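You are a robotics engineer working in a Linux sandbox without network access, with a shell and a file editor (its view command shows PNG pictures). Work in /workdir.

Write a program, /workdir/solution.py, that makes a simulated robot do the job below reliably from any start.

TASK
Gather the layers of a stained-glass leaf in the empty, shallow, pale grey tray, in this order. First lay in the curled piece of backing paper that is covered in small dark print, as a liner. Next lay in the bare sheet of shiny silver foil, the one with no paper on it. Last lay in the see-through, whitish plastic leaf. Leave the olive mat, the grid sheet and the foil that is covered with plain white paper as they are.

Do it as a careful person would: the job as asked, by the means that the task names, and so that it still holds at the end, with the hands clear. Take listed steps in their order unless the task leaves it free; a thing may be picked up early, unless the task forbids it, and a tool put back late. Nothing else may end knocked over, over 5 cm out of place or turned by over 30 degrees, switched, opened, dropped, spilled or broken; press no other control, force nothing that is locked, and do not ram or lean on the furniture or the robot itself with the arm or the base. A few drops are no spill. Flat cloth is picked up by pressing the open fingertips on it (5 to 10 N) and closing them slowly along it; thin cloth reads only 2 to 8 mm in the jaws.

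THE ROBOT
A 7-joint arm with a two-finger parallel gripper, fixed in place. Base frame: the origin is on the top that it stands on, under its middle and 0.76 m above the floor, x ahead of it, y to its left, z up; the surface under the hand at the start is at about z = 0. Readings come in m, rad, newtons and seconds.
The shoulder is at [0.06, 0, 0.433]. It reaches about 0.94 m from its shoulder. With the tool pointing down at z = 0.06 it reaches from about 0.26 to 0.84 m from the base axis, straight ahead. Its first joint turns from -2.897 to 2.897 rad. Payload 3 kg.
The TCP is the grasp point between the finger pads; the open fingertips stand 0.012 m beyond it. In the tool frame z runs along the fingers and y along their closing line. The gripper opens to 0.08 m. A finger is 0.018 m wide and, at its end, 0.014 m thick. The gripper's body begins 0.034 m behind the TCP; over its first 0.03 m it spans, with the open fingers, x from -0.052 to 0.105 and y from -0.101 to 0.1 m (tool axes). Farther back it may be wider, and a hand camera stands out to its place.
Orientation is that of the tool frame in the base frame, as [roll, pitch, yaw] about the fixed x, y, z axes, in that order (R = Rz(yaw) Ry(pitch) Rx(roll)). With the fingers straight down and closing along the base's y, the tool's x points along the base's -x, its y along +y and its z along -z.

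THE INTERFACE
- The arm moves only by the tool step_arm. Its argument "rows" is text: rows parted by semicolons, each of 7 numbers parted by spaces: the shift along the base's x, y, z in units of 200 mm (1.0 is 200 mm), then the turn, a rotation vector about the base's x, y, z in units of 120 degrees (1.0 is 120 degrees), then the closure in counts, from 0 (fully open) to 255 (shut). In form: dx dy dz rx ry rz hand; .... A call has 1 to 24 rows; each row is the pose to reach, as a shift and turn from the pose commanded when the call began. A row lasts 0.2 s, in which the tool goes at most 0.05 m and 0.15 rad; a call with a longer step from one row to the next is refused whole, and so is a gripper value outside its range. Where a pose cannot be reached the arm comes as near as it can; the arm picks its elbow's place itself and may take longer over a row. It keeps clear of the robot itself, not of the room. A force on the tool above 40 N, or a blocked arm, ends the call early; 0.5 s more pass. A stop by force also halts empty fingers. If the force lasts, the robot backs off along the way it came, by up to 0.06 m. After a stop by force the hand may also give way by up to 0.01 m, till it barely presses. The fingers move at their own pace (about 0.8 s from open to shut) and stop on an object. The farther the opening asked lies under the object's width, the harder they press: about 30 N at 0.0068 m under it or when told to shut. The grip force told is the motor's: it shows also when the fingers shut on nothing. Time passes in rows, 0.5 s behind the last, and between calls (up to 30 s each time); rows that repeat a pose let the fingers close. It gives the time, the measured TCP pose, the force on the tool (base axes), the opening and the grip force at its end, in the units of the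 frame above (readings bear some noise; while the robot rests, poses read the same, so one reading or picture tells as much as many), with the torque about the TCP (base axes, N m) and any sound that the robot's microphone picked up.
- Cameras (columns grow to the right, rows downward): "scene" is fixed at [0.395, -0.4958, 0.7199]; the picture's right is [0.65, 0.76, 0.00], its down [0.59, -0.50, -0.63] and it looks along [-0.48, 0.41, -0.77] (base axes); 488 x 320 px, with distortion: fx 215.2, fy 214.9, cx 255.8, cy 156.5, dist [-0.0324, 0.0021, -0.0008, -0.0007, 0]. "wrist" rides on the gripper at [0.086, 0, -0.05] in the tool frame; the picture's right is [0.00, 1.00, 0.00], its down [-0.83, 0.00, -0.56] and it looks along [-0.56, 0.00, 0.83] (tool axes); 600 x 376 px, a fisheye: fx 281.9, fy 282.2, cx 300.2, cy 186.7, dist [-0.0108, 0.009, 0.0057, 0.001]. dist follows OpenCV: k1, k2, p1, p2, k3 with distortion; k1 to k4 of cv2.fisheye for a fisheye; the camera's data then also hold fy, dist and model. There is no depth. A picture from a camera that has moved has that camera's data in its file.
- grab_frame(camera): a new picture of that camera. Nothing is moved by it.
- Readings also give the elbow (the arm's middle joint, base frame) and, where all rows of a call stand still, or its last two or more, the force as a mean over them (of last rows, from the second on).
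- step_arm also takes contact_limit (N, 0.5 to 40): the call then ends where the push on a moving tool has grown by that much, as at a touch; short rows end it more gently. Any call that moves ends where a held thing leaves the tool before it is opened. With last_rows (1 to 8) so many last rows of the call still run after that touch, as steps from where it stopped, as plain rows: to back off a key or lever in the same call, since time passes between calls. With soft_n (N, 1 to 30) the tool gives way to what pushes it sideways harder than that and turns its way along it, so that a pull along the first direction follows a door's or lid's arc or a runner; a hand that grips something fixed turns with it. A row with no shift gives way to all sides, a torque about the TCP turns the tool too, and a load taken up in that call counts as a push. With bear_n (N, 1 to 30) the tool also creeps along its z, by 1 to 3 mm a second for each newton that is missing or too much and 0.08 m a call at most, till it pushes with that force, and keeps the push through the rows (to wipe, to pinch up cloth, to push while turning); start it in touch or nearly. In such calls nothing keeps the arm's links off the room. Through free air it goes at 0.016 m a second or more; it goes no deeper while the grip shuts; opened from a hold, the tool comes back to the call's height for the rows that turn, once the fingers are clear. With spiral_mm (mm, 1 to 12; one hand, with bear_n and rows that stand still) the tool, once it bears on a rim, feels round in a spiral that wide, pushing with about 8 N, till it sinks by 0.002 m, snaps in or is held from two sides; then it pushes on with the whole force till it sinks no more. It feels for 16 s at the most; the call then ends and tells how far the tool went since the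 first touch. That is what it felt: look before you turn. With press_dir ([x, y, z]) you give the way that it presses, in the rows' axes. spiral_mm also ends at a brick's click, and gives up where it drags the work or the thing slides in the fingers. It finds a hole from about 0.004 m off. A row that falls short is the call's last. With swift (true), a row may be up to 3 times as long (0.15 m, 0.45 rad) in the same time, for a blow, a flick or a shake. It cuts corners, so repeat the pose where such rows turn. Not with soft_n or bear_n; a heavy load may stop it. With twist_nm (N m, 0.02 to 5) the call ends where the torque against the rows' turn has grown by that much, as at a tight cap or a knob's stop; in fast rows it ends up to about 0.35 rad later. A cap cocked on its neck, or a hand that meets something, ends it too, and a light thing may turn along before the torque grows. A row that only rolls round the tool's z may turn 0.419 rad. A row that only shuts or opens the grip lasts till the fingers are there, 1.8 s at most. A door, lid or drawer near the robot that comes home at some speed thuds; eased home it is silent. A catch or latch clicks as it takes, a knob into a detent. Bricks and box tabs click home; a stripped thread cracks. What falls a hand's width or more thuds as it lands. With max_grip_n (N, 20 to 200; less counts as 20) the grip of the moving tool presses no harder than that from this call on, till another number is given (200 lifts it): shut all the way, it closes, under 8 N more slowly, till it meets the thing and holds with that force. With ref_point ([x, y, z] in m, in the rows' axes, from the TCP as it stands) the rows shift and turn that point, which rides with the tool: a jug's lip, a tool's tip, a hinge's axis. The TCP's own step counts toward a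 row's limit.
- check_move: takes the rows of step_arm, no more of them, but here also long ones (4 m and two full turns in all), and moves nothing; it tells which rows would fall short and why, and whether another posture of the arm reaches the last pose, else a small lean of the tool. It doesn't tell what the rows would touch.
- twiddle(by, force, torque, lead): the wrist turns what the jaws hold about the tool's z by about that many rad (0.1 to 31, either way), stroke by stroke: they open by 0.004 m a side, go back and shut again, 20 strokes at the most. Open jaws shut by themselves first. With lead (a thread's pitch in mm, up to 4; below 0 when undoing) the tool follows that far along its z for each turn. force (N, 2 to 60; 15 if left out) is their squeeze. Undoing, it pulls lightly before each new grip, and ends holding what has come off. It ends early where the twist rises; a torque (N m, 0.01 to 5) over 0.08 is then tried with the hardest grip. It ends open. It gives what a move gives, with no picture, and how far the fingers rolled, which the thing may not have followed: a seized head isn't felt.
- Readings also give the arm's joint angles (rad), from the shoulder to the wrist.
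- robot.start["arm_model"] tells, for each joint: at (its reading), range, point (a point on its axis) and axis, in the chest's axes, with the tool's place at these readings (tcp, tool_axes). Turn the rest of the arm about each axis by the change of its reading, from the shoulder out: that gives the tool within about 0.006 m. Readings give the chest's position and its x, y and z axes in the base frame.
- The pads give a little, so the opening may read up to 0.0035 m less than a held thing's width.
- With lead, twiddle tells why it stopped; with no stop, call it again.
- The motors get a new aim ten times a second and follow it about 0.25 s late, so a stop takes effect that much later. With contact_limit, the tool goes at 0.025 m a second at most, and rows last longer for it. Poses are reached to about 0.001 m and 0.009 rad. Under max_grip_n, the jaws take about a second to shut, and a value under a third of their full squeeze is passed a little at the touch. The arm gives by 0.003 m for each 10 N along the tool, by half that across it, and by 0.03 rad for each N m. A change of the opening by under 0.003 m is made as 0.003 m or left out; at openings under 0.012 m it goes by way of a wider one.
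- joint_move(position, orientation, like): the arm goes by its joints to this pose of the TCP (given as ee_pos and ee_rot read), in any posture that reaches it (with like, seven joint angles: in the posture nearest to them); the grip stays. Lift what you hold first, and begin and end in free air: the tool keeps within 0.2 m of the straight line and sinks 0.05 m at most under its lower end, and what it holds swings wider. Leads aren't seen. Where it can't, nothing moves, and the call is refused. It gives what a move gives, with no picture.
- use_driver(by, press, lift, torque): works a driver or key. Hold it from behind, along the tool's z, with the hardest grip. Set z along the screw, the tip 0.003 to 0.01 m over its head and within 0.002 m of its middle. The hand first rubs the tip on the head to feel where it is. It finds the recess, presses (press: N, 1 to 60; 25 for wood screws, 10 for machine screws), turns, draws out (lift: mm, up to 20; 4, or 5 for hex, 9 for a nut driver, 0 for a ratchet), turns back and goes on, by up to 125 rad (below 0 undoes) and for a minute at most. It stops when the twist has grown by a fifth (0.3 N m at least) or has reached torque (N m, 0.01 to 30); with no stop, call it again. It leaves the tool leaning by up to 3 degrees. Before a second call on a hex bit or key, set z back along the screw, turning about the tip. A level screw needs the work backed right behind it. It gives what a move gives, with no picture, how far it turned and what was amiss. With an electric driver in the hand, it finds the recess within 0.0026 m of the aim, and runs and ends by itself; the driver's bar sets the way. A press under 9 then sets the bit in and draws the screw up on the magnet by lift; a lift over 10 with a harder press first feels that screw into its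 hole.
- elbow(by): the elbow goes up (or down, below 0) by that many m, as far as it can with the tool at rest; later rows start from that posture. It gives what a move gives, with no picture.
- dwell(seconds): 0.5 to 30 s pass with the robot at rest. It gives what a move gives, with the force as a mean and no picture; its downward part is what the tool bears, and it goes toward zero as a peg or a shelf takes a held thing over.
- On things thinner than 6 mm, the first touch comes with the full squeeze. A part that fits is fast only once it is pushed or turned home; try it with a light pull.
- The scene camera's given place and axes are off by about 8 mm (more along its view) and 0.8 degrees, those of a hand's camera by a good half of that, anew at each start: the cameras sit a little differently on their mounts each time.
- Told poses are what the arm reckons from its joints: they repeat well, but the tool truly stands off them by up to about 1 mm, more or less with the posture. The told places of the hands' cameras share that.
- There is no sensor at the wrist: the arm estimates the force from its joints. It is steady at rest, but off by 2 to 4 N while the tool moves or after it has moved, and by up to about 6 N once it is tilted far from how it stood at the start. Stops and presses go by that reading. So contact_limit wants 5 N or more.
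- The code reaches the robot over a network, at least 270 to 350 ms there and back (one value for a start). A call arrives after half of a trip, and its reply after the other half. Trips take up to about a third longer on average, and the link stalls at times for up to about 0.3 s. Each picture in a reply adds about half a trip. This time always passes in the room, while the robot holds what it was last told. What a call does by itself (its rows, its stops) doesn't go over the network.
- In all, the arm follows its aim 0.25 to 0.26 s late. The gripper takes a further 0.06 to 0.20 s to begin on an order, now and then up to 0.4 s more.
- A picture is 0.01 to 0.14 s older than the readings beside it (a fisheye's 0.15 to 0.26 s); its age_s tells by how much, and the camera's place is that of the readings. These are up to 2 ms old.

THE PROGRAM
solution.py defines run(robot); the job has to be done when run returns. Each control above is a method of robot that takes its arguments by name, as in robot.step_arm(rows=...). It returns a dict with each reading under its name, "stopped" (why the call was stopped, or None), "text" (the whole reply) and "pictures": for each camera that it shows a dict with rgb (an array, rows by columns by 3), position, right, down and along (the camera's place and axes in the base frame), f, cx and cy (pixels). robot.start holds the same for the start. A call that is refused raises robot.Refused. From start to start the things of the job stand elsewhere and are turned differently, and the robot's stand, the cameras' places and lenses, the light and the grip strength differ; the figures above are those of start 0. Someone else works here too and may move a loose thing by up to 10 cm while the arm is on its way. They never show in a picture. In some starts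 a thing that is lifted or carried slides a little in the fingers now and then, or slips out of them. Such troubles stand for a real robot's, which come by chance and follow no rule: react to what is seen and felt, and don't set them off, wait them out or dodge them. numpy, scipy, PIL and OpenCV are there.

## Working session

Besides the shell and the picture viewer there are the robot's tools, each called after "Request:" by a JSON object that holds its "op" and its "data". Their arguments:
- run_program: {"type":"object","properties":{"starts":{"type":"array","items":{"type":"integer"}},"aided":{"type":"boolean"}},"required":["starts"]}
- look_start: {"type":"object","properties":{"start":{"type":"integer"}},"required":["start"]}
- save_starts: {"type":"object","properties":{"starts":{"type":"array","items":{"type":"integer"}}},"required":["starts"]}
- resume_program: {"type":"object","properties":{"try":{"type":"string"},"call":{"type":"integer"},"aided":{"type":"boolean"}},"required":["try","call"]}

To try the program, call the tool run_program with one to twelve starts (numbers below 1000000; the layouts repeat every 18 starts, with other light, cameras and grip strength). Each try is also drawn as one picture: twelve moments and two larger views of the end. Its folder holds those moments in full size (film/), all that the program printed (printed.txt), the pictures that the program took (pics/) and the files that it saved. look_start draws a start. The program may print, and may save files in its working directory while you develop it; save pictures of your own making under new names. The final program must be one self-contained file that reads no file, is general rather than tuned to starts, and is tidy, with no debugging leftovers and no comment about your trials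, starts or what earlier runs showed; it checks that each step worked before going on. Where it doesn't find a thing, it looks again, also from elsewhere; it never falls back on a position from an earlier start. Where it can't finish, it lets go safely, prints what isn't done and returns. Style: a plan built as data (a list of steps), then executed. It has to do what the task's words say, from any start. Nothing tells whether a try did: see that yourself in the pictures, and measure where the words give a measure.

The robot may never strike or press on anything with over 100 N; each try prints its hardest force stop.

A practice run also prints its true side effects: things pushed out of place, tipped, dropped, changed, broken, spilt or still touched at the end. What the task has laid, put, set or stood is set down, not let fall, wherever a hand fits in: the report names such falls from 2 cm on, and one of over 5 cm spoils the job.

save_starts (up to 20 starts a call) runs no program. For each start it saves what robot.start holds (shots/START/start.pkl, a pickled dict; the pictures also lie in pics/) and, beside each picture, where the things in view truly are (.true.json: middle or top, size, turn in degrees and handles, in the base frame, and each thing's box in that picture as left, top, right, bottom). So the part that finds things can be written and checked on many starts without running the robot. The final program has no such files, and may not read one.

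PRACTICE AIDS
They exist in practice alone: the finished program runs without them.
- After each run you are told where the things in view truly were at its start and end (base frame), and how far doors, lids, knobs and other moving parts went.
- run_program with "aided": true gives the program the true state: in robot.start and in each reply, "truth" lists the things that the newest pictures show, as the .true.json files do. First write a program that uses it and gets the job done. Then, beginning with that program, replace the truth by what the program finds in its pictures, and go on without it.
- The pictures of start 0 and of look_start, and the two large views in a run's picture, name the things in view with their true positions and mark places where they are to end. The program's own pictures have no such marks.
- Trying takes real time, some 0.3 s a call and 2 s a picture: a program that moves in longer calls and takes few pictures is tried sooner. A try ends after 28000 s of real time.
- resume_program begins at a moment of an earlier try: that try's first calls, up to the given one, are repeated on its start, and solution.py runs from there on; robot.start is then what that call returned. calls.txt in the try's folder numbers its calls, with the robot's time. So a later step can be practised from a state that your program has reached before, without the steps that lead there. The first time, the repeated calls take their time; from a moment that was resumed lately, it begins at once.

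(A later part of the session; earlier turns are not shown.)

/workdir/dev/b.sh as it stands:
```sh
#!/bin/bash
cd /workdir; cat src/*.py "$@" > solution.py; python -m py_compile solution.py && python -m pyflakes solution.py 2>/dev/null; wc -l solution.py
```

```bash
cd /workdir; cat src/d_hand.py src/e_layers.py src/f_plan.py
```

```text
# ---------------------------------------------------------------- the arm and its camera

class Setback(Exception):
    """A step did not work."""


class Hand:
    """The gripper, moved to whole poses. `aim` is its commanded x, y, z, yaw and opening."""

    def __init__(self, robot):
        self.robot, self.reading, self.roll = robot, robot.start, 0.0
        self.aim = np.array([0.0, 0.0, 0.0, AHEAD, self.reading["gripper_width"]])
        self.adopt()

    def adopt(self):
        """Go on from the measured pose."""
        self.turn = Rotation.from_euler("xyz", self.reading["ee_rot"])
        yaw = self.turn.as_euler("ZXY", degrees=True)[0]
        self.aim[:4] = *self.reading["ee_pos"], nearest_turn(yaw, self.aim[3], 360)

    def pose(self):
        return Pose(self.aim[:2].copy(), self.aim[3])

    def height(self):
        return self.reading["ee_pos"][2]

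    def turn_for(self, yaw):
        return Rotation.from_euler("ZXY", [yaw, self.roll, 180], degrees=True)

    def rows(self, aims):
        lines = []
        for *place, yaw, opening in aims:
            shift = (place - self.aim[:3]) / 0.2
            turn = (self.turn_for(yaw) * self.turn.inv()).as_rotvec(degrees=True) / 120
            counts = round(255 * np.clip(1 - opening / OPEN, 0, 1))
            lines.append(" ".join(f"{value:.5f}" for value in (*shift, *turn)) + f" {counts}")
        return "; ".join(lines)

    def reaches(self, way):
        aims = [[*xy, z, yaw, self.aim[4]] for xy, z, yaw in way]
        return "would fall short" not in self.robot.check_move(rows=self.rows(aims))

    def send(self, aims, options):
        self.reading = self.robot.step_arm(rows=self.rows(aims), **options)
        jaws_moved = aims[-1][4] != self.aim[4]
        self.aim, self.turn = aims[-1].copy(), self.turn_for(aims[-1][3])
        done = not self.reading["stopped"] and "out of reach" not in self.reading["text"]
        if not done or "bear_n" in options:
            self.adopt()
        if not done and jaws_moved:
            self.aim[4] = self.reading["gripper_width"]
        return done

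    def move(self, xy=(None, None), z=None, yaw=None, opening=None, step=0.04, rows=1, **options):
        """Go straight there, in at least so many rows. Tells whether the arm got through."""
        goal = np.array([now if new is None else new for now, new in zip(self.aim, (*xy, z, yaw, opening))])
        way = goal - self.aim
        count = int(np.ceil(max(rows, np.linalg.norm(way[:3]) / step, abs(way[3]) / 6.5)))
        aims = np.linspace(self.aim, goal, count + 1)[1:]
        return all(self.send(aims[first:first + 24], options) for first in range(0, count, 24))

    def go(self, *goal, **options):
        """A move that has to get through."""
        if not self.move(*goal, **options):
            raise Setback(self.reading["stopped"] or "the place is out of reach")

    def swing(self, xy, z, yaw, like):
        """Go there by the joints, into the posture nearest to the given one."""
        orientation = self.turn_for(yaw).as_euler("xyz").tolist()
        self.reading = self.robot.joint_move(position=[*xy, z], orientation=orientation, like=like)
        self.adopt()
        if self.reading["stopped"]:
            raise Setback(self.reading["stopped"])

    def persist(self, *goal, **options):
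        """A small move on the table, taken up again where the jolt of a fingertip or a sheet stops it."""
        if not any(self.move(*goal, **options) for _ in range(3)):
            self.go(*goal, **options)

    def lower(self, z):
        """Go straight down, gently enough to stop on whatever may be in the way. A late touch is eased off."""
        if self.move(z=z, step=0.005, contact_limit=10):
            return
        if self.height() > z + 0.004:
            raise Setback(self.reading["stopped"] or "the place is out of reach")
        self.go(z=self.height() + 0.001)

    def press(self, give):
        """Set the fingertips slowly on what lies just under them. Tells whether the arm gives by that much."""
        for _ in range(6):
            if abs(self.height() - give - self.aim[2]) < 0.0005:
                return True
            if not self.move(z=self.height() - give, step=0.0007):
                break
        return False

    def stroke(self, give, xy, opening, rows, ease=0.0):
        """Slide the fingertips pressed on a sheet, easing the press by a share on the way.

        Where a jolt stops the arm short of the goal, it goes on with a lighter press.
        """
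        for lighter in give * 0.8 ** np.arange(5):
            done = self.press(lighter) and self.move(xy, self.aim[2] + lighter * ease, opening=opening, rows=rows)
            if done or max(np.linalg.norm(self.aim[:2] - xy), abs(self.aim[4] - opening)) < 0.003:
                self.aim[4] = opening
                return
        raise Setback("the fingertips do not slide")

    def lift_off(self):
        """Leave the table slowly, and go on from the pose that is measured in free air."""
        self.persist(z=self.height() + 0.013, step=0.004)
        self.adopt()
        self.roll = 0.0

    def rise(self, z):
        """Go straight up to at least that height."""
        if self.height() < 0.04:
            self.lift_off()
        self.roll = 0.0
        self.move(z=max(self.aim[2], z), step=0.02)


class Bench:
    """What the robot knows of the table, and how it looks for things there."""

    def __init__(self, robot):
        self.robot, self.hand = robot, Hand(robot)
        self.mount, self.views = np.zeros(6), []
        self.tray = None

    def look(self, *pose):
        """Take a picture at rest, from that pose or as near to it as the arm reaches."""
        if pose and not self.hand.move(*pose) and self.hand.reading["stopped"]:
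            raise Setback(self.hand.reading["stopped"])
        self.hand.move()
        return View(self.robot.grab_frame(camera="wrist")["pictures"]["wrist"], self.mount)

    def look_at(self, centre, z, yaw=AHEAD):
        outward = centre - 0.01 * unit(yaw) - SHOULDER
        return self.look(SHOULDER + outward * np.clip(np.linalg.norm(outward), *REACH) / np.linalg.norm(outward), z, yaw)

    def straighten(self):
        """With its elbow swung aside, the arm loses reach and its forearm needs more room."""
        if abs(self.hand.reading["joint angles"][2]) > 0.6:
            self.hand.rise(SURVEY_HEIGHT)
            for pose in next(filter(self.hand.reaches, ([HOME], ROUND_THE_MAST)), [HOME]):
                self.hand.move(*pose)
            with suppress(self.robot.Refused):
                self.hand.swing(*HOME, UPRIGHT)

    def survey(self):
        """Look over the table, and learn from the overlaps how the camera truly sits."""
        self.hand.go(z=SURVEY_HEIGHT, opening=OPEN)
        self.views, self.mount[:] = [], 0.0
        for xy, yaw in LOOKOUTS:
            self.views.append(self.look(xy, SURVEY_HEIGHT, yaw))
            middle = np.mean([view.middle() for view in self.views], axis=0)
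            if len(self.views) >= 4 and fit_mount(self.views, self.mount, middle) >= 50:
                return
        raise Setback("the views of the table do not agree")

    def sightings(self, find):
        """Where a thing may be: by the survey, and then by new looks from every lookout."""
        def search(view):
            return find(view, view.middle(), 0.35)

        yield max(map(search, self.views), key=lambda pose: pose.rating)
        for xy, yaw in LOOKOUTS:
            yield search(self.look(xy, SURVEY_HEIGHT, yaw))

    def locate(self, find, heights, last=None):
        """Find a thing and make sure of it from the given heights. Gives its pose and the last view."""
        yaws = itertools.cycle((AHEAD, AHEAD - 45, AHEAD, AHEAD + 45))
        for pose in itertools.chain([last] if last else [], self.sightings(find)):
            if pose.rating < 1:
                continue
            yaw = next(yaws)
            for z in heights:
                view = self.look_at(pose.centre, z, yaw)
                pose = find(view, pose.centre, 0.12)
                if pose.rating < 1:
                    self.hand.go(z=heights[0])
                    break
            else:
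                return pose, view
        raise Setback("it is nowhere to be seen")

    def sight_tray(self):
        tray = next((pose for pose in self.sightings(find_tray) if pose.rating >= 1.3), None)
        if not tray:
            raise Setback("it is nowhere to be seen")
        self.note_tray(tray)

    def locate_tray(self):
        """Look down into the tray. Gives that view."""
        tray, view = self.locate(find_tray, [TRAY_VIEW_HEIGHT], self.tray)
        self.note_tray(tray)
        return view

    def note_tray(self, tray):
        self.tray = Pose(tray.centre, nearest_turn(tray.angle, self.tray.angle if self.tray else AHEAD, 90), tray.rating)

    def tray_stays(self, view):
        """Whether a view shows the tray where it stood, and about as well there as anywhere else."""
        there, anywhere = fit_tray(view, self.tray, 0.006), find_tray(view, self.tray.centre, 0.12)
        return there.rating > max(0.4, anywhere.rating - 0.12)

    def tray_holds(self, pose, size):
        """Whether all of a rectangle lies within the tray."""
        corners = [pose.at(x * size[0], y * size[1]) for x, y in itertools.product((-0.5, 0.5), repeat=2)]
        return bool(self.tray.covers(np.array(corners), TRAY_INSIDE).all())

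    def recover(self):
        return self.straighten

    def give_up(self):
        """Looking leaves nothing in the hand."""


# ---------------------------------------------------------------- the layers

class Layer:
    """A sheet on its way into the tray.

    `pose` is where it was last seen. `grip` is the hand's pose where it took the sheet, for as long
    as the sheet may be in the jaws, and `goal` the hand's pose for laying it in. `spot` is where it
    came to lie, in the tray's axes.
    """

    way_out = np.zeros(2)

    def __init__(self, bench, below=None):
        self.bench, self.hand, self.below = bench, bench.hand, below
        self.pose = self.view = self.grip = self.goal = self.tray = self.spot = None
        self.doubted = False

    def locate(self):
        self.bench.straighten()
        self.pose, self.view = self.bench.locate(self.find, self.look_heights, self.pose)

    def reach_down(self, grip, opening, z):
        self.hand.go(grip.centre, 0.06, grip.angle, opening)
        self.hand.lower(z)
        self.grip = grip

    def left_behind(self, view):
        return self.find(view, self.pose.centre, 0.1).rating >= 0.5

    def pick_up(self):
        self.grasp()
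        self.hand.persist(self.hand.pose().centre + self.way_out, self.carry_height, step=0.02)
        view = self.bench.look()
        if self.left_behind(view) or not self.in_hand(view):
            raise Setback("it did not come along")

    def carry(self):
        """Bring the sheet over the tray, following that if it has been moved."""
        for _ in range(4):
            self.goal = self.goal_in(self.bench.tray)
            view = self.bench.look_at(self.bench.tray.centre, self.carry_height, self.goal.angle)
            if not self.in_hand(view):
                raise Setback("it does not show in the hand")
            if self.bench.tray_stays(view):
                return
            self.hand.go(z=TRAY_VIEW_HEIGHT)
            self.bench.locate_tray()
        raise Setback("the tray does not stay in sight")

    def set_down(self, pose):
        self.hand.go(pose.centre, yaw=pose.angle, step=0.02)
        self.hand.lower(self.release_height)
        self.release()
        self.grip = None

    def lay(self):
        """Let go only after a last look at the tray. One doubt is settled from higher up."""
        self.hand.go(self.goal.centre, yaw=self.goal.angle, step=0.02)
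        self.hand.lower(self.last_look_height)
        if not self.doubted and not self.bench.tray_stays(self.bench.look()):
            self.doubted = True
            raise Setback("the tray does not show where it stood")
        self.set_down(self.goal)

    def withdraw(self):
        self.hand.rise(0.07)
        self.hand.go(z=max(self.hand.aim[2], 0.1), opening=OPEN)

    def lies_in_tray(self):
        self.withdraw()
        self.view = self.bench.locate_tray()
        self.tray = self.bench.tray
        pose = self.find_in_tray()
        self.spot = self.tray.offset(pose.centre) if pose else None
        return pose is not None

    def check(self):
        if not self.lies_in_tray():
            self.goal = None
            raise Setback("it does not show there")

    def recover(self):
        """Get clear after a setback, and give the step to go on with. In doubt, the jaws open low down."""
        self.hand.rise(self.carry_height)
        if self.grip:
            view = self.bench.look()
            if not self.left_behind(view):
                if self.in_hand(view):
                    return self.carry
                self.set_down(self.goal or self.grip)
        self.withdraw()
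        carried, self.grip, self.goal = self.goal, None, None
        return self.check if carried and self.lies_in_tray() else self.locate

    def give_up(self):
        """Lay the sheet back where it came from."""
        self.hand.rise(self.carry_height)
        if self.grip:
            self.set_down(Pose(self.grip.centre + self.way_out, self.grip.angle))
        self.withdraw()
        self.hand.go(z=TRAY_VIEW_HEIGHT)


class Paper(Layer):
    """The paper is taken by its curl, which stands up from the table."""

    find = staticmethod(find_paper)
    look_heights, carry_height, last_look_height, release_height = (0.18, 0.13), 0.105, 0.03, 0.021
    way_out = np.array([0.02, 0.0])
    on_curl = (-0.0465, -0.029)

    def grip_on(self, face):
        return Pose(face.at(*self.on_curl), nearest_turn(face.angle + 90, AHEAD, 180))

    def draw_near(self):
        """Where the curl lies too near the robot, hook one finger behind it and draw the paper out."""
        for _ in range(3):
            grip = self.grip_on(self.pose)
            if self.hand.reaches([(grip.centre, z, grip.angle) for z in (0.06, 0.019)]):
                return
            yaw = self.pose.angle + 158
            hook = Pose(self.pose.at(-0.078, 0.0) - OPEN / 2 * unit(yaw + 90), self.pose.angle)
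            self.hand.go(hook.at(0.04, 0.0), 0.07, yaw, OPEN)
            self.hand.go(hook.centre, 0.035, step=0.02)
            self.hand.lower(0.018)
            self.hand.go(hook.at(0.036, -0.004), step=0.005)
            self.hand.go(z=0.04, step=0.01)
            self.locate()
        raise Setback("its curl stays out of reach")

    def grasp(self):
        self.reach_down(self.grip_on(self.pose), 0.055, 0.019)
        self.hand.persist(opening=0.006, rows=12)
        self.hand.lift_off()

    def in_hand(self, view):
        """Print shows just before the pad on whose side the face lay."""
        hand, side = self.hand.pose(), np.sign(self.grip.offset(self.pose.centre)[1])
        chart = Chart(view, hand.centre, 0.04, self.hand.height() - FINGERTIP, 0.0005, whole=True)
        before_pad = Pose(hand.at(-0.014, 0.012 * side), hand.angle)
        return chart.mean(ground(chart) - chart.light, before_pad, (0.012, 0.022)) > 0.035

    def goal_in(self, tray):
        """The curl goes to the near side, which leaves the flat face for the other layers."""
        face = Pose(tray.at(0.002, -0.002), tray.angle)
        return Pose(face.at(*self.on_curl), nearest_turn(face.angle + self.grip.angle - self.pose.angle, AHEAD, 360))

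    def release(self):
        self.hand.persist(opening=0.043, rows=8)

    def find_in_tray(self):
        face = find_paper(self.view, self.tray.centre, 0.08)
        whole = Pose(face.at(-CURL_WIDTH / 2, 0.0), face.angle)
        inside = self.bench.tray_holds(whole, np.add(PRINT_SIZE, (CURL_WIDTH, 0.0)) - 0.02)
        return face if face.rating >= 0.8 and inside else None


class Foil(Layer):
    """The foil is pinched up in a pleat, which is smoothed out again in the tray."""

    find = staticmethod(find_foil)
    look_heights, carry_height, last_look_height, release_height = (0.17, 0.17), 0.1, 0.05, 0.02

    def grasp(self):
        self.reach_down(Pose(self.pose.centre, nearest_turn(self.pose.angle + 90, AHEAD, 180)), 0.066, 0.015)
        self.hand.stroke(0.0028, self.grip.centre, opening=0.0, rows=12)
        self.hand.lift_off()

    def in_hand(self, view):
        """The pleat keeps the jaws from shutting."""
        return 0.0007 < self.hand.reading["gripper_width"] < 0.008

    def goal_in(self, tray):
        """The foil goes on the paper's face, clear of the curl and of the tray's walls."""
        room = np.subtract(TRAY_INSIDE, FOIL_SIZE[::-1]) / 2 - 0.015
        return Pose(tray.at(*np.clip(self.below.spot + [0.016, 0.0], -room, room)), tray.angle)

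    def release(self):
        self.hand.persist(z=0.0175)
        self.hand.persist(opening=0.012, rows=2)

    def smooth(self):
        """Press the fingertips on both sides of the pleat and draw them apart."""
        self.hand.move(rows=8, bear_n=9)
        for opening in (0.03, 0.05):
            self.hand.move(opening=opening, rows=5, bear_n=9)

    def find_in_tray(self):
        foil = find_foil_in_tray(self.view, self.tray, self.below.view, self.below.tray)
        return foil if foil.rating >= 1 else None


class Leaf(Layer):
    """One finger stands on the table; the other slides the leaf against it, until it arches between them."""

    look_heights, carry_height, last_look_height, release_height = (0.17, 0.11), 0.065, 0.045, 0.036

    def find(self, view, centre, radius):
        return find_leaf(view, centre, radius, self.bench.tray)

    def draw_clear(self):
        """Where the leaf lies against the tray, draw it away under the fingertips."""
        tray, half = self.bench.tray, np.divide(TRAY_SIZE, 2)
        for _ in range(2):
            away = self.pose.centre - tray.at(*np.clip(tray.offset(self.pose.centre), -half, half))
            gap = np.linalg.norm(away) - LEAF_RADIUS
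            if gap > 0.006:
                return
            leaf = Pose(self.pose.centre, np.degrees(np.arctan2(away[1], away[0])))
            self.hand.go(leaf.at(0.008, 0.0), 0.06, nearest_turn(leaf.angle, AHEAD, 180), 0.014)
            self.hand.lower(0.015)
            self.hand.stroke(0.0025, leaf.at(0.022 - gap, 0.0), opening=0.014, rows=6)
            self.withdraw()
            self.locate()

    def free_side(self):
        """The direction in which a finger has room on the table beside the leaf, within the arm's reach."""
        chart = Chart(self.view, self.pose.centre, 0.07)
        taken = cluttered(chart) | self.bench.tray.covers(chart.places(), np.add(TRAY_SIZE, 0.004))

        def hindrance(side):
            finger = Pose(self.pose.centre + (LEAF_RADIUS + 0.01) * unit(side), side)
            return chart.mean(taken, finger, (0.02, 0.024)) + abs(side) / 500

        for side in sorted(range(-120, 181, 15), key=hindrance):
            if self.hand.reaches([(self.pose.centre, 0.06, 90 + side / 2), (self.pose.centre, 0.01, 90 + side)]):
                return side
        raise Setback("it lies out of reach")

    def grasp(self):
        leaf = Pose(self.pose.centre, self.free_side())
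        self.hand.roll = 0.9        # so that the standing finger touches first and the leaf cannot pass under it
        self.reach_down(Pose(leaf.at(0.0075, 0.0), leaf.angle + 90), 0.054, 0.015)
        self.hand.stroke(0.004, leaf.at(0.0225, 0.0), opening=0.018, rows=6)
        self.hand.lift_off()

    def in_hand(self, view):
        """Veins show somewhere between the pads."""
        hand = self.hand.pose()
        chart = Chart(view, hand.centre, 0.05, self.hand.height(), 0.0005, whole=True)
        lines = veins(chart)
        return any(chart.mean(lines, Pose(hand.at(along, 0.0), hand.angle), (0.012, 0.01)) > 0.03
                   for along in np.arange(-0.012, 0.025, 0.006))

    def goal_in(self, tray):
        """The leaf goes on the middle of the foil."""
        return Pose(tray.at(*self.below.spot), tray.angle)

    def release(self):
        """Lay the leaf down about its hanging edge; then only the finger at its other edge gives way."""
        self.hand.persist(self.hand.pose().at(0.0, -0.01), 0.022, step=0.003)
        self.hand.persist(self.hand.pose().at(0.0, -0.016), opening=0.05, rows=8)

    def find_in_tray(self):
        leaf = find_leaf_in_tray(self.view, self.tray, self.below.view, self.below.tray)
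        return leaf if leaf.rating >= 1 and self.bench.tray_holds(leaf, (LEAF_RADIUS * 1.4,) * 2) else None


# ---------------------------------------------------------------- the plan

Step = namedtuple("Step", "words owner action")


def build_plan(bench):
    paper = Paper(bench)
    foil = Foil(bench, below=paper)
    leaf = Leaf(bench, below=foil)
    return [
        Step("bring the elbow up", bench, bench.straighten),
        Step("look over the table", bench, bench.survey),
        Step("find the tray", bench, bench.sight_tray),

        Step("find the printed paper", paper, paper.locate),
        Step("bring the paper within reach", paper, paper.draw_near),
        Step("pick up the paper", paper, paper.pick_up),
        Step("carry the paper to the tray", paper, paper.carry),
        Step("lay the paper in", paper, paper.lay),
        Step("see the paper lie in the tray", paper, paper.check),

        Step("find the bare foil", foil, foil.locate),
        Step("pick up the foil", foil, foil.pick_up),
        Step("carry the foil to the tray", foil, foil.carry),
        Step("lay the foil in", foil, foil.lay),
        Step("smooth the foil out", foil, foil.smooth),
        Step("see the foil lie in the tray", foil, foil.check),

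        Step("find the plastic leaf", leaf, leaf.locate),
        Step("draw the leaf clear of the tray", leaf, leaf.draw_clear),
        Step("pick up the leaf", leaf, leaf.pick_up),
        Step("carry the leaf to the tray", leaf, leaf.carry),
        Step("lay the leaf in", leaf, leaf.lay),
        Step("see the leaf lie in the tray", leaf, leaf.check),
    ]


def execute(plan, troubles):
    """Work through the plan, taking up again after a setback. Gives the steps that are left."""
    actions, setbacks = [step.action for step in plan], Counter()
    index, recovering = 0, False
    while index < len(plan) and setbacks[plan[index].owner] <= RETRIES:
        step = plan[index]
        try:
            if recovering:
                index, recovering = actions.index(step.owner.recover()), False
            else:
                step.action()
                index += 1
        except troubles as trouble:
            print(f"Could not {step.words}: {trouble}")
            setbacks[step.owner] += 1
            recovering = True
    return plan[index:]


def run(robot):
    bench, troubles = Bench(robot), (Setback, robot.Refused)
    left = execute(build_plan(bench), troubles)
    if not left:
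        print("The paper, the foil and the leaf lie in the tray.")
        return
    with suppress(*troubles):
        left[0].owner.give_up()
    print("Not done:", "; ".join(step.words for step in left))
```

```bash
cd /workdir; cat dev/x_leaf3.py; cat dev/xsum.py; for s in 235 212; do echo == $s; cat runs/052_start$s/printed.txt | cut -c1-200 | head -40; done
```

```text
# ===== experiment: repeated leaf pinches (aided)
class _R:
    on = False
    def __init__(s, r): s.r, s.start, s.Refused, s.T, s.tr = r, r.start, r.Refused, {}, []; s.note(r.start)
    def note(s, rep):
        for t in rep.get('truth') or []: s.T[t['name']] = t
        return rep
    def step_arm(s, **k):
        r = s.note(s.r.step_arm(**k))
        if s.on or r['stopped']: s.tr.append(f"{r['ee_pos'][2]*1e3:.1f}/{r['wrist_force'][2]:.0f}/w{r['gripper_width']*1e3:.0f}/o{s.leaf()['lies_open']}" + ('' if not r['stopped'] else '!' if 'force' in r['stopped'] else '?'))
        return r
    def grab_frame(s, **k): return s.note(s.r.grab_frame(**k))
    def check_move(s, **k): return s.r.check_move(**k)
    def joint_move(s, **k): return s.note(s.r.joint_move(**k))
    def leaf(s): return s.T['uncolored acetate leaf']
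def pinch(hand, leaf, roll, give, ease, part=False):
    hand.roll = roll
    hand.go(leaf.at(0.0075, 0), 0.03, leaf.angle + 90, 0.054); hand.move(z=0.015, step=0.005)
    hand.robot.on = True
    if part:
        hand.stroke(give, leaf.at(0.0075 + 0.015/4, 0), 0.045, 2, ease/4)
        top = hand.robot.leaf()['top_z']; hand.robot.on = False
        hand.move(z=0.0145, step=0.003); hand.move(leaf.at(0.0075, 0), 0.022, opening=0.054, rows=3)
        return top
    hand.stroke(give, leaf.at(0.0225, 0), 0.018, 6, ease)
    hand.lift_off(); hand.robot.on = False
def run(robot):
    R = _R(robot); b = Bench(R); h = b.hand; b.straighten()
    rng = np.random.default_rng(int(abs(robot.start['ee_pos'][0])*1e4))
    out = open('trials.txt', 'w')
    b.look((0.2, 0.40), 0.27, 90)
    spot = np.array(R.leaf()['centre'][:2]); h.go(spot, 0.05, 90); spot = spot + [-0.008, -0.018]
    names = list(VARIANTS); k0 = rng.integers(FIRST)
    for n in range(N_TRIALS):
        try:
            c = np.array(R.leaf()['centre'][:2]); top0 = R.leaf()['top_z']
            if np.linalg.norm(c - spot) > 0.05: break
            name = names[(n + k0) % len(names)]; side = rng.uniform(12, 35)
            R.tr = []
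            leaf = Pose(c + rng.normal(0, 0.001, 2), side)
            if n < N_PART:
                top = pinch(h, leaf, part=True, **VARIANTS[name]); tr = ' '.join(R.tr)
                print('p_'+name, 'ok  ' if top > top0 + 0.003 else 'FAIL', f"side{side:.0f} stops{tr.count('!')} pre{top0*1e3:.0f} top{top*1e3:.0f}", tr, file=out, flush=True); continue
            pinch(h, leaf, **VARIANTS[name]); tr = ' '.join(R.tr)
            h.persist(z=0.065, step=0.02); t = R.leaf(); ok = t['centre'][2] > 0.025
            if ok: h.go(spot + [0.06, 0.06]); h.go(spot); t = R.leaf(); ok = t['centre'][2] > 0.025
            print(name, 'ok  ' if ok else 'FAIL', f"side{side:.0f} stops{tr.count('!')} pre{top0*1e3:.0f} z{t['centre'][2]*1e3:.0f} top{t['top_z']*1e3:.0f} o{t['lies_open']} w{h.reading['gripper_width']*1e3:.1f}", tr, file=out, flush=True)
            if ok:
                w = h.aim[4]; h.go(spot - 0.012*unit(side), 0.031, step=0.01); h.persist(h.pose().at(0.0, -0.01), 0.018, step=0.003); h.persist(h.pose().at(0.0, -(0.052-w)/2), opening=0.052, rows=8); h.persist(z=0.045, step=0.01)
        except (Setback, robot.Refused) as e:
            print('ERR', e, file=out, flush=True); R.on = False; h.rise(0.04)
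import sys,glob,collections
S=collections.defaultdict(list)
for f in sorted(glob.glob(f'/workdir/runs/{sys.argv[1]}_*/trials.txt')):
    st=f.split('/')[-2][9:]; row=[]
    for l in open(f):
        w=l.split()
        if w[0]=='ERR': row.append('E'); continue
        S[w[0]].append((st,w[1]=='ok',int(w[3][5:]))); row.append('.' if w[1]=='ok' else 'F')
    print(st,''.join(row))
for k,v in S.items():
    print(f"{k:9s} ok {sum(x[1] for x in v)}/{len(v)} stops {sum(x[2] for x in v)} |",' '.join(st+':'+''.join(('.' if x[2]==0 else str(min(9,x[2]))) if x[1] else 'F' if x[2]==0 else 'X' for x in v if x[0]==st) for st in dict.fromkeys(x[0] for x in v)))
== 235
== 212
```

```bash
cd /workdir; for s in 235 212 215; do echo == $s; cut -c1-150 runs/052_start$s/trials.txt; done
```

```text
== 235
p_E ok   side29 stops0 pre0 top11 12.8/7/w54/o1.0 12.8/10/w54/o1.0 12.9/9/w45/o1.0
p_A ok   side28 stops0 pre0 top10 13.0/9/w54/o1.0 13.0/12/w54/o1.0 13.1/13/w44/o1.0
p_B FAIL side18 stops0 pre0 top0 12.9/10/w53/o1.0 12.9/13/w53/o1.0 13.0/9/w44/o1.0
p_D ok   side25 stops0 pre0 top8 12.7/9/w54/o1.0 12.7/16/w54/o1.0 13.1/13/w44/o1.0
p_E ok   side28 stops0 pre0 top9 13.2/4/w54/o1.0 13.1/10/w54/o1.0 12.9/8/w45/o1.0
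p_A ok   side21 stops0 pre0 top8 13.0/9/w54/o1.0 13.0/12/w54/o1.0 12.9/14/w45/o1.0
p_B ok   side25 stops0 pre0 top9 13.0/7/w54/o1.0 13.0/13/w54/o1.0 13.0/10/w45/o1.0
p_D ok   side20 stops0 pre0 top8 13.2/8/w54/o1.0 13.1/11/w54/o1.0 13.2/12/w44/o1.0
p_E ok   side12 stops0 pre0 top9 13.2/7/w54/o1.0 13.2/10/w54/o1.0 13.0/7/w45/o1.0
p_A FAIL side32 stops0 pre0 top0 12.9/32/w54/o1.0 13.4/1/w54/o1.0 13.1/0/w54/o1.0 13.3/-0/w45/o1.0
p_B FAIL side21 stops0 pre0 top0 20.2/-0/w45/o1.0
p_D FAIL side25 stops0 pre0 top0 18.8/1/w54/o1.0 18.7/-0/w45/o1.0
ERR the fingertips do not slide
p_A FAIL side19 stops0 pre0 top0 18.9/0/w45/o1.0
p_B FAIL side31 stops0 pre0 top0 20.1/0/w45/o1.0
p_D FAIL side34 stops0 pre0 top0 19.5/1/w45/o1.0
ERR the fingertips do not slide
p_A FAIL side17 stops0 pre0 top0 18.6/-0/w45/o1.0
p_B FAIL side24 stops0 pre0 top0 19.0/-0/w45/o1.0
p_D FAIL side21 stops0 pre0 top0 19.8/0/w44/o1.0
E FAIL side16 stops0 pre0 z0 top0 o1.0 w17.4 20.4/1/w17/o1.0 37.1/0/w17/o1.0
A ok   side24 stops0 pre0 z58 top72 o0.63 w16.5 12.9/6/w54/o1.0 12.9/12/w54/o1.0 14.6/6/w16/o0.7? 26.4/-2/w16/o0.7
B ok   side34 stops0 pre14 z58 top73 o0.59 w16.5 13.1/6/w55/o1.0 13.1/9/w55/o1.0 13.6/8/w17/o0.68 26.7/-1/w16/o0.63
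D ok   side32 stops0 pre14 z59 top77 o0.59 w16.2 13.3/6/w52/o1.0 13.0/13/w54/o1.0 13.6/7/w17/o0.68 26.7/-0/w16/o0.66
E ok   side25 stops0 pre15 z57 top76 o0.67 w16.8 13.0/2/w52/o1.0 12.9/10/w52/o1.0 13.7/4/w17/o0.68 26.5/-1/w17/o0.72
A ok   side34 stops0 pre16 z62 top78 o0.56 w16.2 12.9/7/w55/o1.0 12.9/13/w55/o1.0 14.6/4/w16/o0.64 27.5/-1/w16/o0.58
B ok   side34 stops0 pre16 z60 top74 o0.65 w16.2 13.1/5/w55/o1.0 13.0/8/w55/o1.0 13.8/9/w17/o0.69 26.4/-1/w16/o0.67
D ok   side33 stops0 pre16 z61 top76 o0.62 w16.8 13.3/4/w55/o1.0 13.1/9/w55/o1.0 13.5/2/w17/o0.62 26.6/-1/w17/o0.65
E ok   side32 stops0 pre17 z59 top73 o0.67 w17.4 14.0/1/w55/o1.0 13.1/2/w55/o1.0 13.1/6/w55/o1.0 13.3/5/w18/o0.69 26.7/0/w17/o0.65
A ok   side29 stops2 pre17 z60 top75 o0.62 w16.5 13.2/1/w55/o1.0 13.7/0/w55/o1.0! 13.3/3/w55/o1.0 15.4/2/w16/o0.71! 25.4/-1/w16/o0.67
B ok   side24 stops0 pre17 z57 top74 o0.68 w16.5 13.0/4/w52/o1.0 13.0/8/w55/o1.0 13.7/6/w17/o0.68 27.8/-1/w16/o0.7
D ok   side22 stops0 pre17 z59 top74 o0.64 w17.7 13.2/12/w55/o1.0 13.2/12/w55/o1.0 13.8/0/w18/o0.71? 26.6/-1/w18/o0.69
== 212
p_A ok   side21 stops0 pre0 top9 12.8/11/w54/o1.0 12.8/14/w54/o1.0 12.9/13/w45/o1.0
p_B FAIL side17 stops0 pre0 top0 13.3/5/w54/o1.0 13.2/9/w53/o1.0 13.0/8/w44/o1.0
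p_D ok   side31 stops0 pre0 top9 12.9/10/w53/o1.0 12.8/13/w53/o1.0 12.9/11/w44/o1.0
p_E ok   side29 stops0 pre0 top8 13.1/4/w54/o1.0 12.8/10/w54/o1.0 13.0/11/w44/o1.0
p_A ok   side28 stops0 pre0 top11 12.9/6/w54/o1.0 12.9/12/w54/o1.0 12.9/7/w45/o1.0
p_B FAIL side13 stops0 pre0 top0 13.0/7/w53/o1.0 12.9/11/w53/o1.0 12.9/7/w44/o1.0
p_D ok   side32 stops0 pre0 top4 13.2/8/w54/o1.0 13.0/11/w53/o1.0 13.1/7/w44/o1.0
p_E ok   side29 stops0 pre0 top12 13.3/3/w54/o1.0 13.0/9/w54/o1.0 13.0/6/w42/o1.0
p_A ok   side32 stops0 pre0 top9 12.7/6/w53/o1.0 12.7/13/w53/o1.0 12.8/10/w45/o1.0
p_B FAIL side14 stops0 pre0 top0 13.2/4/w53/o1.0 13.1/6/w53/o1.0 12.9/8/w44/o1.0
p_D FAIL side12 stops0 pre0 top0 13.5/5/w54/o1.0 13.2/10/w54/o1.0 13.0/10/w44/o1.0
p_E ok   side34 stops0 pre0 top7 13.2/4/w53/o1.0 13.1/10/w53/o1.0 13.0/6/w45/o1.0
p_A ok   side25 stops0 pre0 top10 13.0/7/w54/o1.0 13.0/12/w54/o1.0 12.8/11/w42/o1.0
p_B FAIL side34 stops0 pre0 top2 13.1/5/w53/o1.0 13.0/9/w53/o1.0 13.0/9/w42/o1.0
p_D ok   side19 stops0 pre0 top6 13.1/9/w54/o1.0 13.0/12/w54/o1.0 13.0/10/w44/o1.0
p_E ok   side27 stops0 pre0 top9 12.9/5/w53/o1.0 12.8/8/w53/o1.0 12.9/10/w44/o1.0
p_A ok   side33 stops0 pre1 top10 12.9/5/w53/o1.0 12.9/11/w53/o1.0 13.0/14/w44/o1.0
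p_B FAIL side25 stops0 pre1 top4 13.2/6/w54/o1.0 13.1/9/w54/o1.0 13.0/11/w44/o1.0
p_D FAIL side14 stops0 pre1 top1 13.2/8/w54/o1.0 13.0/11/w53/o1.0 13.0/9/w44/o1.0
p_E ok   side17 stops0 pre1 top10 13.1/2/w53/o1.0 13.0/9/w53/o1.0 13.1/6/w44/o1.0
A ok   side23 stops0 pre1 z58 top72 o0.6 w16.4 13.1/7/w53/o1.0 13.1/12/w53/o1.0 14.5/3/w17/o0.72? 25.8/0/w16/o0.69
B ok   side24 stops0 pre12 z58 top73 o0.62 w16.4 13.4/2/w53/o1.0 13.1/9/w52/o1.0 13.5/4/w17/o0.71 27.2/-1/w17/o0.66
D ok   side31 stops0 pre11 z58 top75 o0.57 w16.8 12.9/5/w55/o1.0 12.7/12/w54/o1.0 13.2/5/w18/o0.63 25.9/0/w17/o0.63
E ok   side19 stops0 pre12 z55 top74 o0.63 w16.8 13.1/4/w55/o1.0 13.0/7/w55/o1.0 13.7/4/w18/o0.72 26.8/-1/w17/o0.7
A ok   side32 stops1 pre12 z57 top76 o0.6 w17.2 12.7/5/w55/o1.0 12.7/13/w55/o1.0 13.8/9/w17/o0.69! 13.6/12/w17/o0.7 13.2/12/w18/o0.7 24.9/0/w17/o0.67
B ok   side33 stops0 pre12 z58 top76 o0.58 w17.5 13.0/2/w55/o1.0 12.8/8/w55/o1.0 13.6/1/w18/o0.69? 26.9/-0/w18/o0.66
D ok   side16 stops0 pre22 z60 top79 o0.58 w16.8 13.0/9/w54/o0.88 12.9/13/w54/o0.88 13.3/9/w17/o0.61 26.0/-0/w17/o0.64
E ok   side26 stops0 pre22 z57 top73 o0.64 w16.4 13.0/4/w55/o0.89 12.9/10/w55/o0.9 13.4/6/w16/o0.71 26.2/-0/w16/o0.67
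A ok   side27 stops1 pre22 z56 top71 o0.69 w17.2 13.1/5/w52/o0.9 13.2/2/w52/o0.88! 13.2/2/w52/o0.88 13.9/2/w18/o0.69 29.6/-1/w17/o0.69
B ok   side19 stops0 pre22 z58 top71 o0.61 w16.8 13.0/7/w55/o0.88 13.0/10/w55/o0.88 13.4/6/w17/o0.68 26.5/-1/w17/o0.67
D ok   side27 stops0 pre22 z56 top74 o0.62 w16.4 12.8/6/w55/o0.86 12.9/13/w54/o0.86 13.7/4/w16/o0.69 26.6/-2/w16/o0.67
E ok   side26 stops0 pre24 z57 top72 o0.66 w16.4 13.0/2/w55/o0.9 12.9/11/w55/o0.91 13.3/5/w17/o0.66 26.2/-2/w16/o0.69
== 215
p_E ok   side23 stops0 pre0 top11 12.9/5/w54/o1.0 12.9/9/w54/o1.0 13.0/2/w45/o1.0
p_A ok   side20 stops0 pre0 top7 13.0/3/w54/o1.0 13.0/12/w54/o1.0 12.9/13/w45/o1.0
p_B ok   side23 stops0 pre0 top8 13.1/4/w54/o1.0 13.0/8/w54/o1.0 12.9/8/w44/o1.0
p_D FAIL side33 stops0 pre0 top0 13.1/5/w54/o1.0 12.9/11/w54/o1.0 13.0/10/w44/o1.0
p_E ok   side28 stops0 pre0 top12 12.8/2/w54/o1.0 12.8/8/w54/o1.0 12.8/7/w43/o1.0
p_A ok   side34 stops0 pre0 top10 13.0/6/w54/o1.0 13.0/12/w54/o1.0 13.0/12/w45/o1.0
p_B ok   side26 stops0 pre0 top7 13.2/4/w54/o1.0 13.0/10/w53/o1.0 13.0/8/w44/o1.0
p_D FAIL side13 stops0 pre0 top0 13.1/6/w54/o1.0 12.9/12/w54/o1.0 13.0/10/w44/o1.0
p_E FAIL side13 stops0 pre0 top0 12.9/0/w54/o1.0 12.6/5/w54/o1.0 13.1/6/w45/o1.0
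p_A ok   side35 stops0 pre0 top8 12.9/25/w54/o1.0 13.0/13/w54/o1.0 12.9/15/w45/o1.0
p_B ok   side35 stops0 pre0 top8 12.9/2/w54/o1.0 12.9/8/w54/o1.0 12.9/7/w45/o1.0
p_D FAIL side26 stops0 pre0 top0 13.4/5/w53/o1.0 13.2/8/w53/o1.0 13.0/8/w45/o1.0
p_E FAIL side14 stops0 pre0 top0 13.1/0/w54/o1.0 12.9/6/w54/o1.0 13.1/8/w45/o1.0
p_A ok   side28 stops0 pre0 top9 12.8/5/w54/o1.0 12.8/12/w54/o1.0 13.0/13/w44/o1.0
p_B ok   side27 stops0 pre0 top9 13.1/2/w55/o1.0 12.8/8/w54/o1.0 12.7/9/w44/o1.0
p_D FAIL side28 stops0 pre0 top0 13.0/5/w54/o1.0 12.8/11/w54/o1.0 13.0/9/w44/o1.0
p_E ok   side26 stops0 pre0 top8 13.1/2/w54/o1.0 12.9/4/w54/o1.0 12.9/6/w45/o1.0
p_A ok   side31 stops1 pre0 top7 12.9/16/w54/o1.0 13.3/-0/w54/o1.0! 13.0/8/w54/o1.0 12.8/19/w45/o1.0
p_B ok   side31 stops0 pre0 top9 13.1/9/w54/o1.0 13.1/12/w54/o1.0 12.9/9/w44/o1.0
p_D ok   side27 stops0 pre0 top7 13.0/8/w54/o1.0 12.9/12/w54/o1.0 12.7/11/w45/o1.0
E ok   side20 stops0 pre0 z57 top75 o0.6 w17.3 12.9/6/w54/o1.0 12.9/9/w54/o1.0 13.9/8/w18/o0.73 20.3/-1/w17/o0.76? 27.0/-2/w17/o0.71
A ok   side16 stops1 pre10 z55 top75 o0.64 w17.3 12.8/5/w55/o1.0 12.8/11/w55/o1.0 14.6/7/w17/o0.74! 13.9/10/w17/o0.74 13.8/14/w17/o0.74 13.7/14/w18/o0
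B ok   side17 stops0 pre14 z54 top70 o0.68 w17.8 13.0/5/w55/o1.0 12.9/12/w55/o1.0 14.6/1/w18/o0.78? 16.6/-1/w18/o0.78? 28.0/-2/w18/o0.74
D ok   side31 stops0 pre15 z58 top78 o0.58 w16.6 13.5/5/w55/o1.0 13.2/11/w54/o1.0 13.5/6/w17/o0.67 26.4/-1/w17/o0.66
E ok   side29 stops0 pre16 z56 top72 o0.68 w17.0 13.1/1/w52/o1.0 13.0/8/w52/o1.0 14.1/4/w18/o0.73 26.5/-2/w17/o0.73
A ok   side23 stops1 pre16 z54 top74 o0.69 w16.6 13.0/2/w55/o0.98 12.9/8/w55/o0.99 14.5/3/w17/o0.77! 14.0/11/w17/o0.77 13.9/12/w17/o0.78 13.6/14/w18/o
B ok   side27 stops0 pre16 z55 top70 o0.74 w16.6 13.3/2/w55/o1.0 13.1/8/w55/o1.0 13.9/8/w18/o0.75 26.9/-1/w17/o0.72
D ok   side25 stops0 pre16 z54 top71 o0.67 w16.8 13.2/4/w55/o1.0 12.9/10/w55/o1.0 14.1/6/w18/o0.79 27.6/-3/w17/o0.75
E ok   side20 stops0 pre17 z56 top77 o0.63 w17.6 13.1/4/w55/o1.0 13.0/8/w55/o1.0 13.9/5/w18/o0.74 26.1/-1/w18/o0.74
A ok   side14 stops0 pre18 z57 top76 o0.61 w16.5 12.9/5/w55/o0.91 12.9/12/w55/o0.91 14.0/1/w17/o0.69? 25.9/-2/w16/o0.7
B ok   side26 stops0 pre18 z55 top79 o0.59 w17.0 13.1/5/w52/o0.91 13.0/8/w52/o0.91 13.6/6/w18/o0.73 26.5/-2/w17/o0.71
D ok   side22 stops0 pre18 z56 top72 o0.69 w17.3 12.9/3/w55/o0.93 12.8/10/w55/o0.92 13.4/6/w18/o0.76 19.5/-2/w17/o0.76? 26.3/-2/w17/o0.73
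```

```bash
cd /workdir; ls runs/052_start235; wc -l runs/052_start235/calls.txt; grep -n "" runs/052_start235/calls.txt | sed -n 70,90p | cut -c1-260; cat dev/spy.py | head -50
```

```text
calls.txt
film
film.png
pics
printed.txt
solution.py
trials.txt
337 runs/052_start235/calls.txt
70:70 107.4 s step_arm
71:71 108.7 s step_arm
72:72 110.1 s step_arm
73:73 111.6 s step_arm
74:74 113.1 s step_arm
75:75 115.5 s step_arm
76:76 117.7 s step_arm
77:77 119.3 s step_arm
78:78 120.6 s step_arm
79:79 121.9 s step_arm
80:80 123.4 s step_arm
81:81 124.8 s step_arm
82:82 126.3 s step_arm
83:83 128.1 s step_arm
84:84 129.2 s step_arm
85:85 130.7 s step_arm
86:86 131.8 s step_arm
87:87 133.4 s step_arm
88:88 134.5 s step_arm
89:89 135.8 s step_arm
90:90 137.0 s step_arm


# ================= development wrapper (never part of the final file)
import pickle as _pk, sys as _sys
_log = open('log.txt', 'w'); _q = open('q.txt', 'w')
_first = {}
def _say(*x): print(*x, file=_log, flush=True)
class _Spy:
    def __init__(s, r): s.r, s.start, s.Refused, s.truth, s.n, s.last, s.tag, s.calls = r, r.start, r.Refused, {}, 0, r.start, '', 0; s.note(r.start)
    def note(s, rep):
        for t in rep.get('truth') or []:
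            s.truth[t['name']] = t
            if t['name'] in ('pen pot', 'bead jar', 'lid', 'glue bottle', 'alcohol spray bottle', 'bone folder', 'marker tray'):
                f = _first.setdefault(t['name'], [np.array(t['centre']), 0])
                d = np.linalg.norm(t['centre']-f[0])
                if abs(d-f[1]) > 0.0015: f[1] = d; _say('  MOVED', t['name'], round(d*1e3), 'call', s.calls, s.tag)
    def st(s, key):
        ts = [t for n, t in s.truth.items() if key in n]
        if not ts: return ''
        t = ts[0]
        if key == 'marker tray': return f"tray{[round(v*1e3) for v in t['centre'][:2]]} {t['yaw']}"
        return f"{key[:5]} c{[round(v*1e3) for v in t['centre']]} top{round(t.get('top_z',0)*1e3)} o{t.get('lies_open')} ".replace(', ', ',')+str([[round(v*1e3) for v in c] for c in t.get('own_corners', [])]).replace(' ', '')
    def key(s): return 'printed' if 'paper' in s.tag else 'flat foil' if 'foil' in s.tag else 'acetate' if 'leaf' in s.tag else 'marker tray'
    def check_move(s, **kw):
        s.calls += 1; rep = s.r.check_move(**kw); _say('  check', rep['text'][:200]); return rep
    def joint_move(s, **kw):
        s.calls += 1; r = s.last = s.r.joint_move(**kw); s.note(r); _say('  joint_move', r['stopped'], r['ee_pos'], r['joint angles']); return r
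    def step_arm(s, **kw):
        s.calls += 1; r = s.last = s.r.step_arm(**kw); s.note(r)
        print(s.calls, s.tag, [round(v*1e3) for v in r['ee_pos']], round(Rotation.from_euler('xyz', r['ee_rot']).as_euler('ZXY', degrees=True)[0]), np.round(r['joint angles'],2).tolist(), np.round(r['elbow'],2).tolist(), file=_q, flush=True)
        R = Rotation.from_euler('xyz', r['ee_rot']); y = R.as_euler('ZXY', degrees=True)
        if r['ee_pos'][2] < 0.08 or r['stopped'] or 'out of reach' in r['text']:
            _say(f"  #{s.calls} t{r['clock']:.0f} p{[round(v*1e3,1) for v in r['ee_pos']]} y{y[0]:.0f} r{y[1]:+.1f} F{r['wrist_force']} w{r['gripper_width']*1e3:.1f} g{r['gripper_force']}".replace(', ', ','), *[k for k in kw if k != 'rows'], 'SHORT' if 'out of reach' in r['text'] else '', ('STOP '+r['stopped'][:110]) if r['stopped'] else '', s.st(s.key()) if r['ee_pos'][2] < 0.08 else '')
        return r
    def grab_frame(s, **kw):
        s.calls += 1; rep = s.r.grab_frame(**kw); s.note(rep); s.n += 1
        pic = rep['pictures'][kw['camera']]; name = f"x{s.n:02d}_{s.tag}"
        cv2.imwrite(name+'.png', pic['rgb'][..., ::-1])
        _pk.dump({'pic': pic, 'truth': rep.get('truth'), 'ee_pos': s.last['ee_pos'], 'ee_rot': s.last['ee_rot'], 'mount': s.bench.mount.copy()}, open(name+'.pkl', 'wb'))
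        _say(f"  #{s.calls} pic {name} p{[round(v*1e3) for v in s.last['ee_pos']]} w{s.last['gripper_width']*1e3:.1f}")
        return rep
def _watch(name, spy, key):
    f = globals()[name]
    def g(*a):
        p = f(*a); _say(f"    {name} {np.round(p.centre*1e3).astype(int).tolist()} a{p.angle:.0f} r{p.rating:.2f} |", spy.st(key)); return p
    globals()[name] = g; return g
_run, _build = run, build_plan
def variant(robot, n): return int(round(abs(robot.start['ee_pos'][0])*1e4+abs(robot.start['ee_pos'][1])*1e4+robot.start['pictures']['wrist']['f']*1e3)) % n
def tweak(robot, spy): pass
def run(robot):
```

```bash
cd /workdir; cat > dev/xv3.py <<'E'
N_TRIALS = 32; N_PART = 16; FIRST = 2
VARIANTS = dict(
  F=dict(roll=0.9, give=0.004, ease=0.6),
  G=dict(roll=1.0, give=0.0035, ease=0.7),
)
E
sed -i 's/hand.move(leaf.at(0.0075, 0), 0.022, opening=0.054, rows=3)$/hand.move(leaf.at(0.0075, 0), 0.022, opening=0.054, rows=3); hand.adopt()/' dev/x_leaf3.py; grep -n adopt dev/x_leaf3.py; dev/b.sh dev/x_leaf3.py dev/xv3.py; tail -5 solution.py
```

```text
24:        hand.move(z=0.0145, step=0.003); hand.move(leaf.at(0.0075, 0), 0.022, opening=0.054, rows=3); hand.adopt()
1035 solution.py
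N_TRIALS = 32; N_PART = 16; FIRST = 2
VARIANTS = dict(
  F=dict(roll=0.9, give=0.004, ease=0.6),
  G=dict(roll=1.0, give=0.0035, ease=0.7),
)
```

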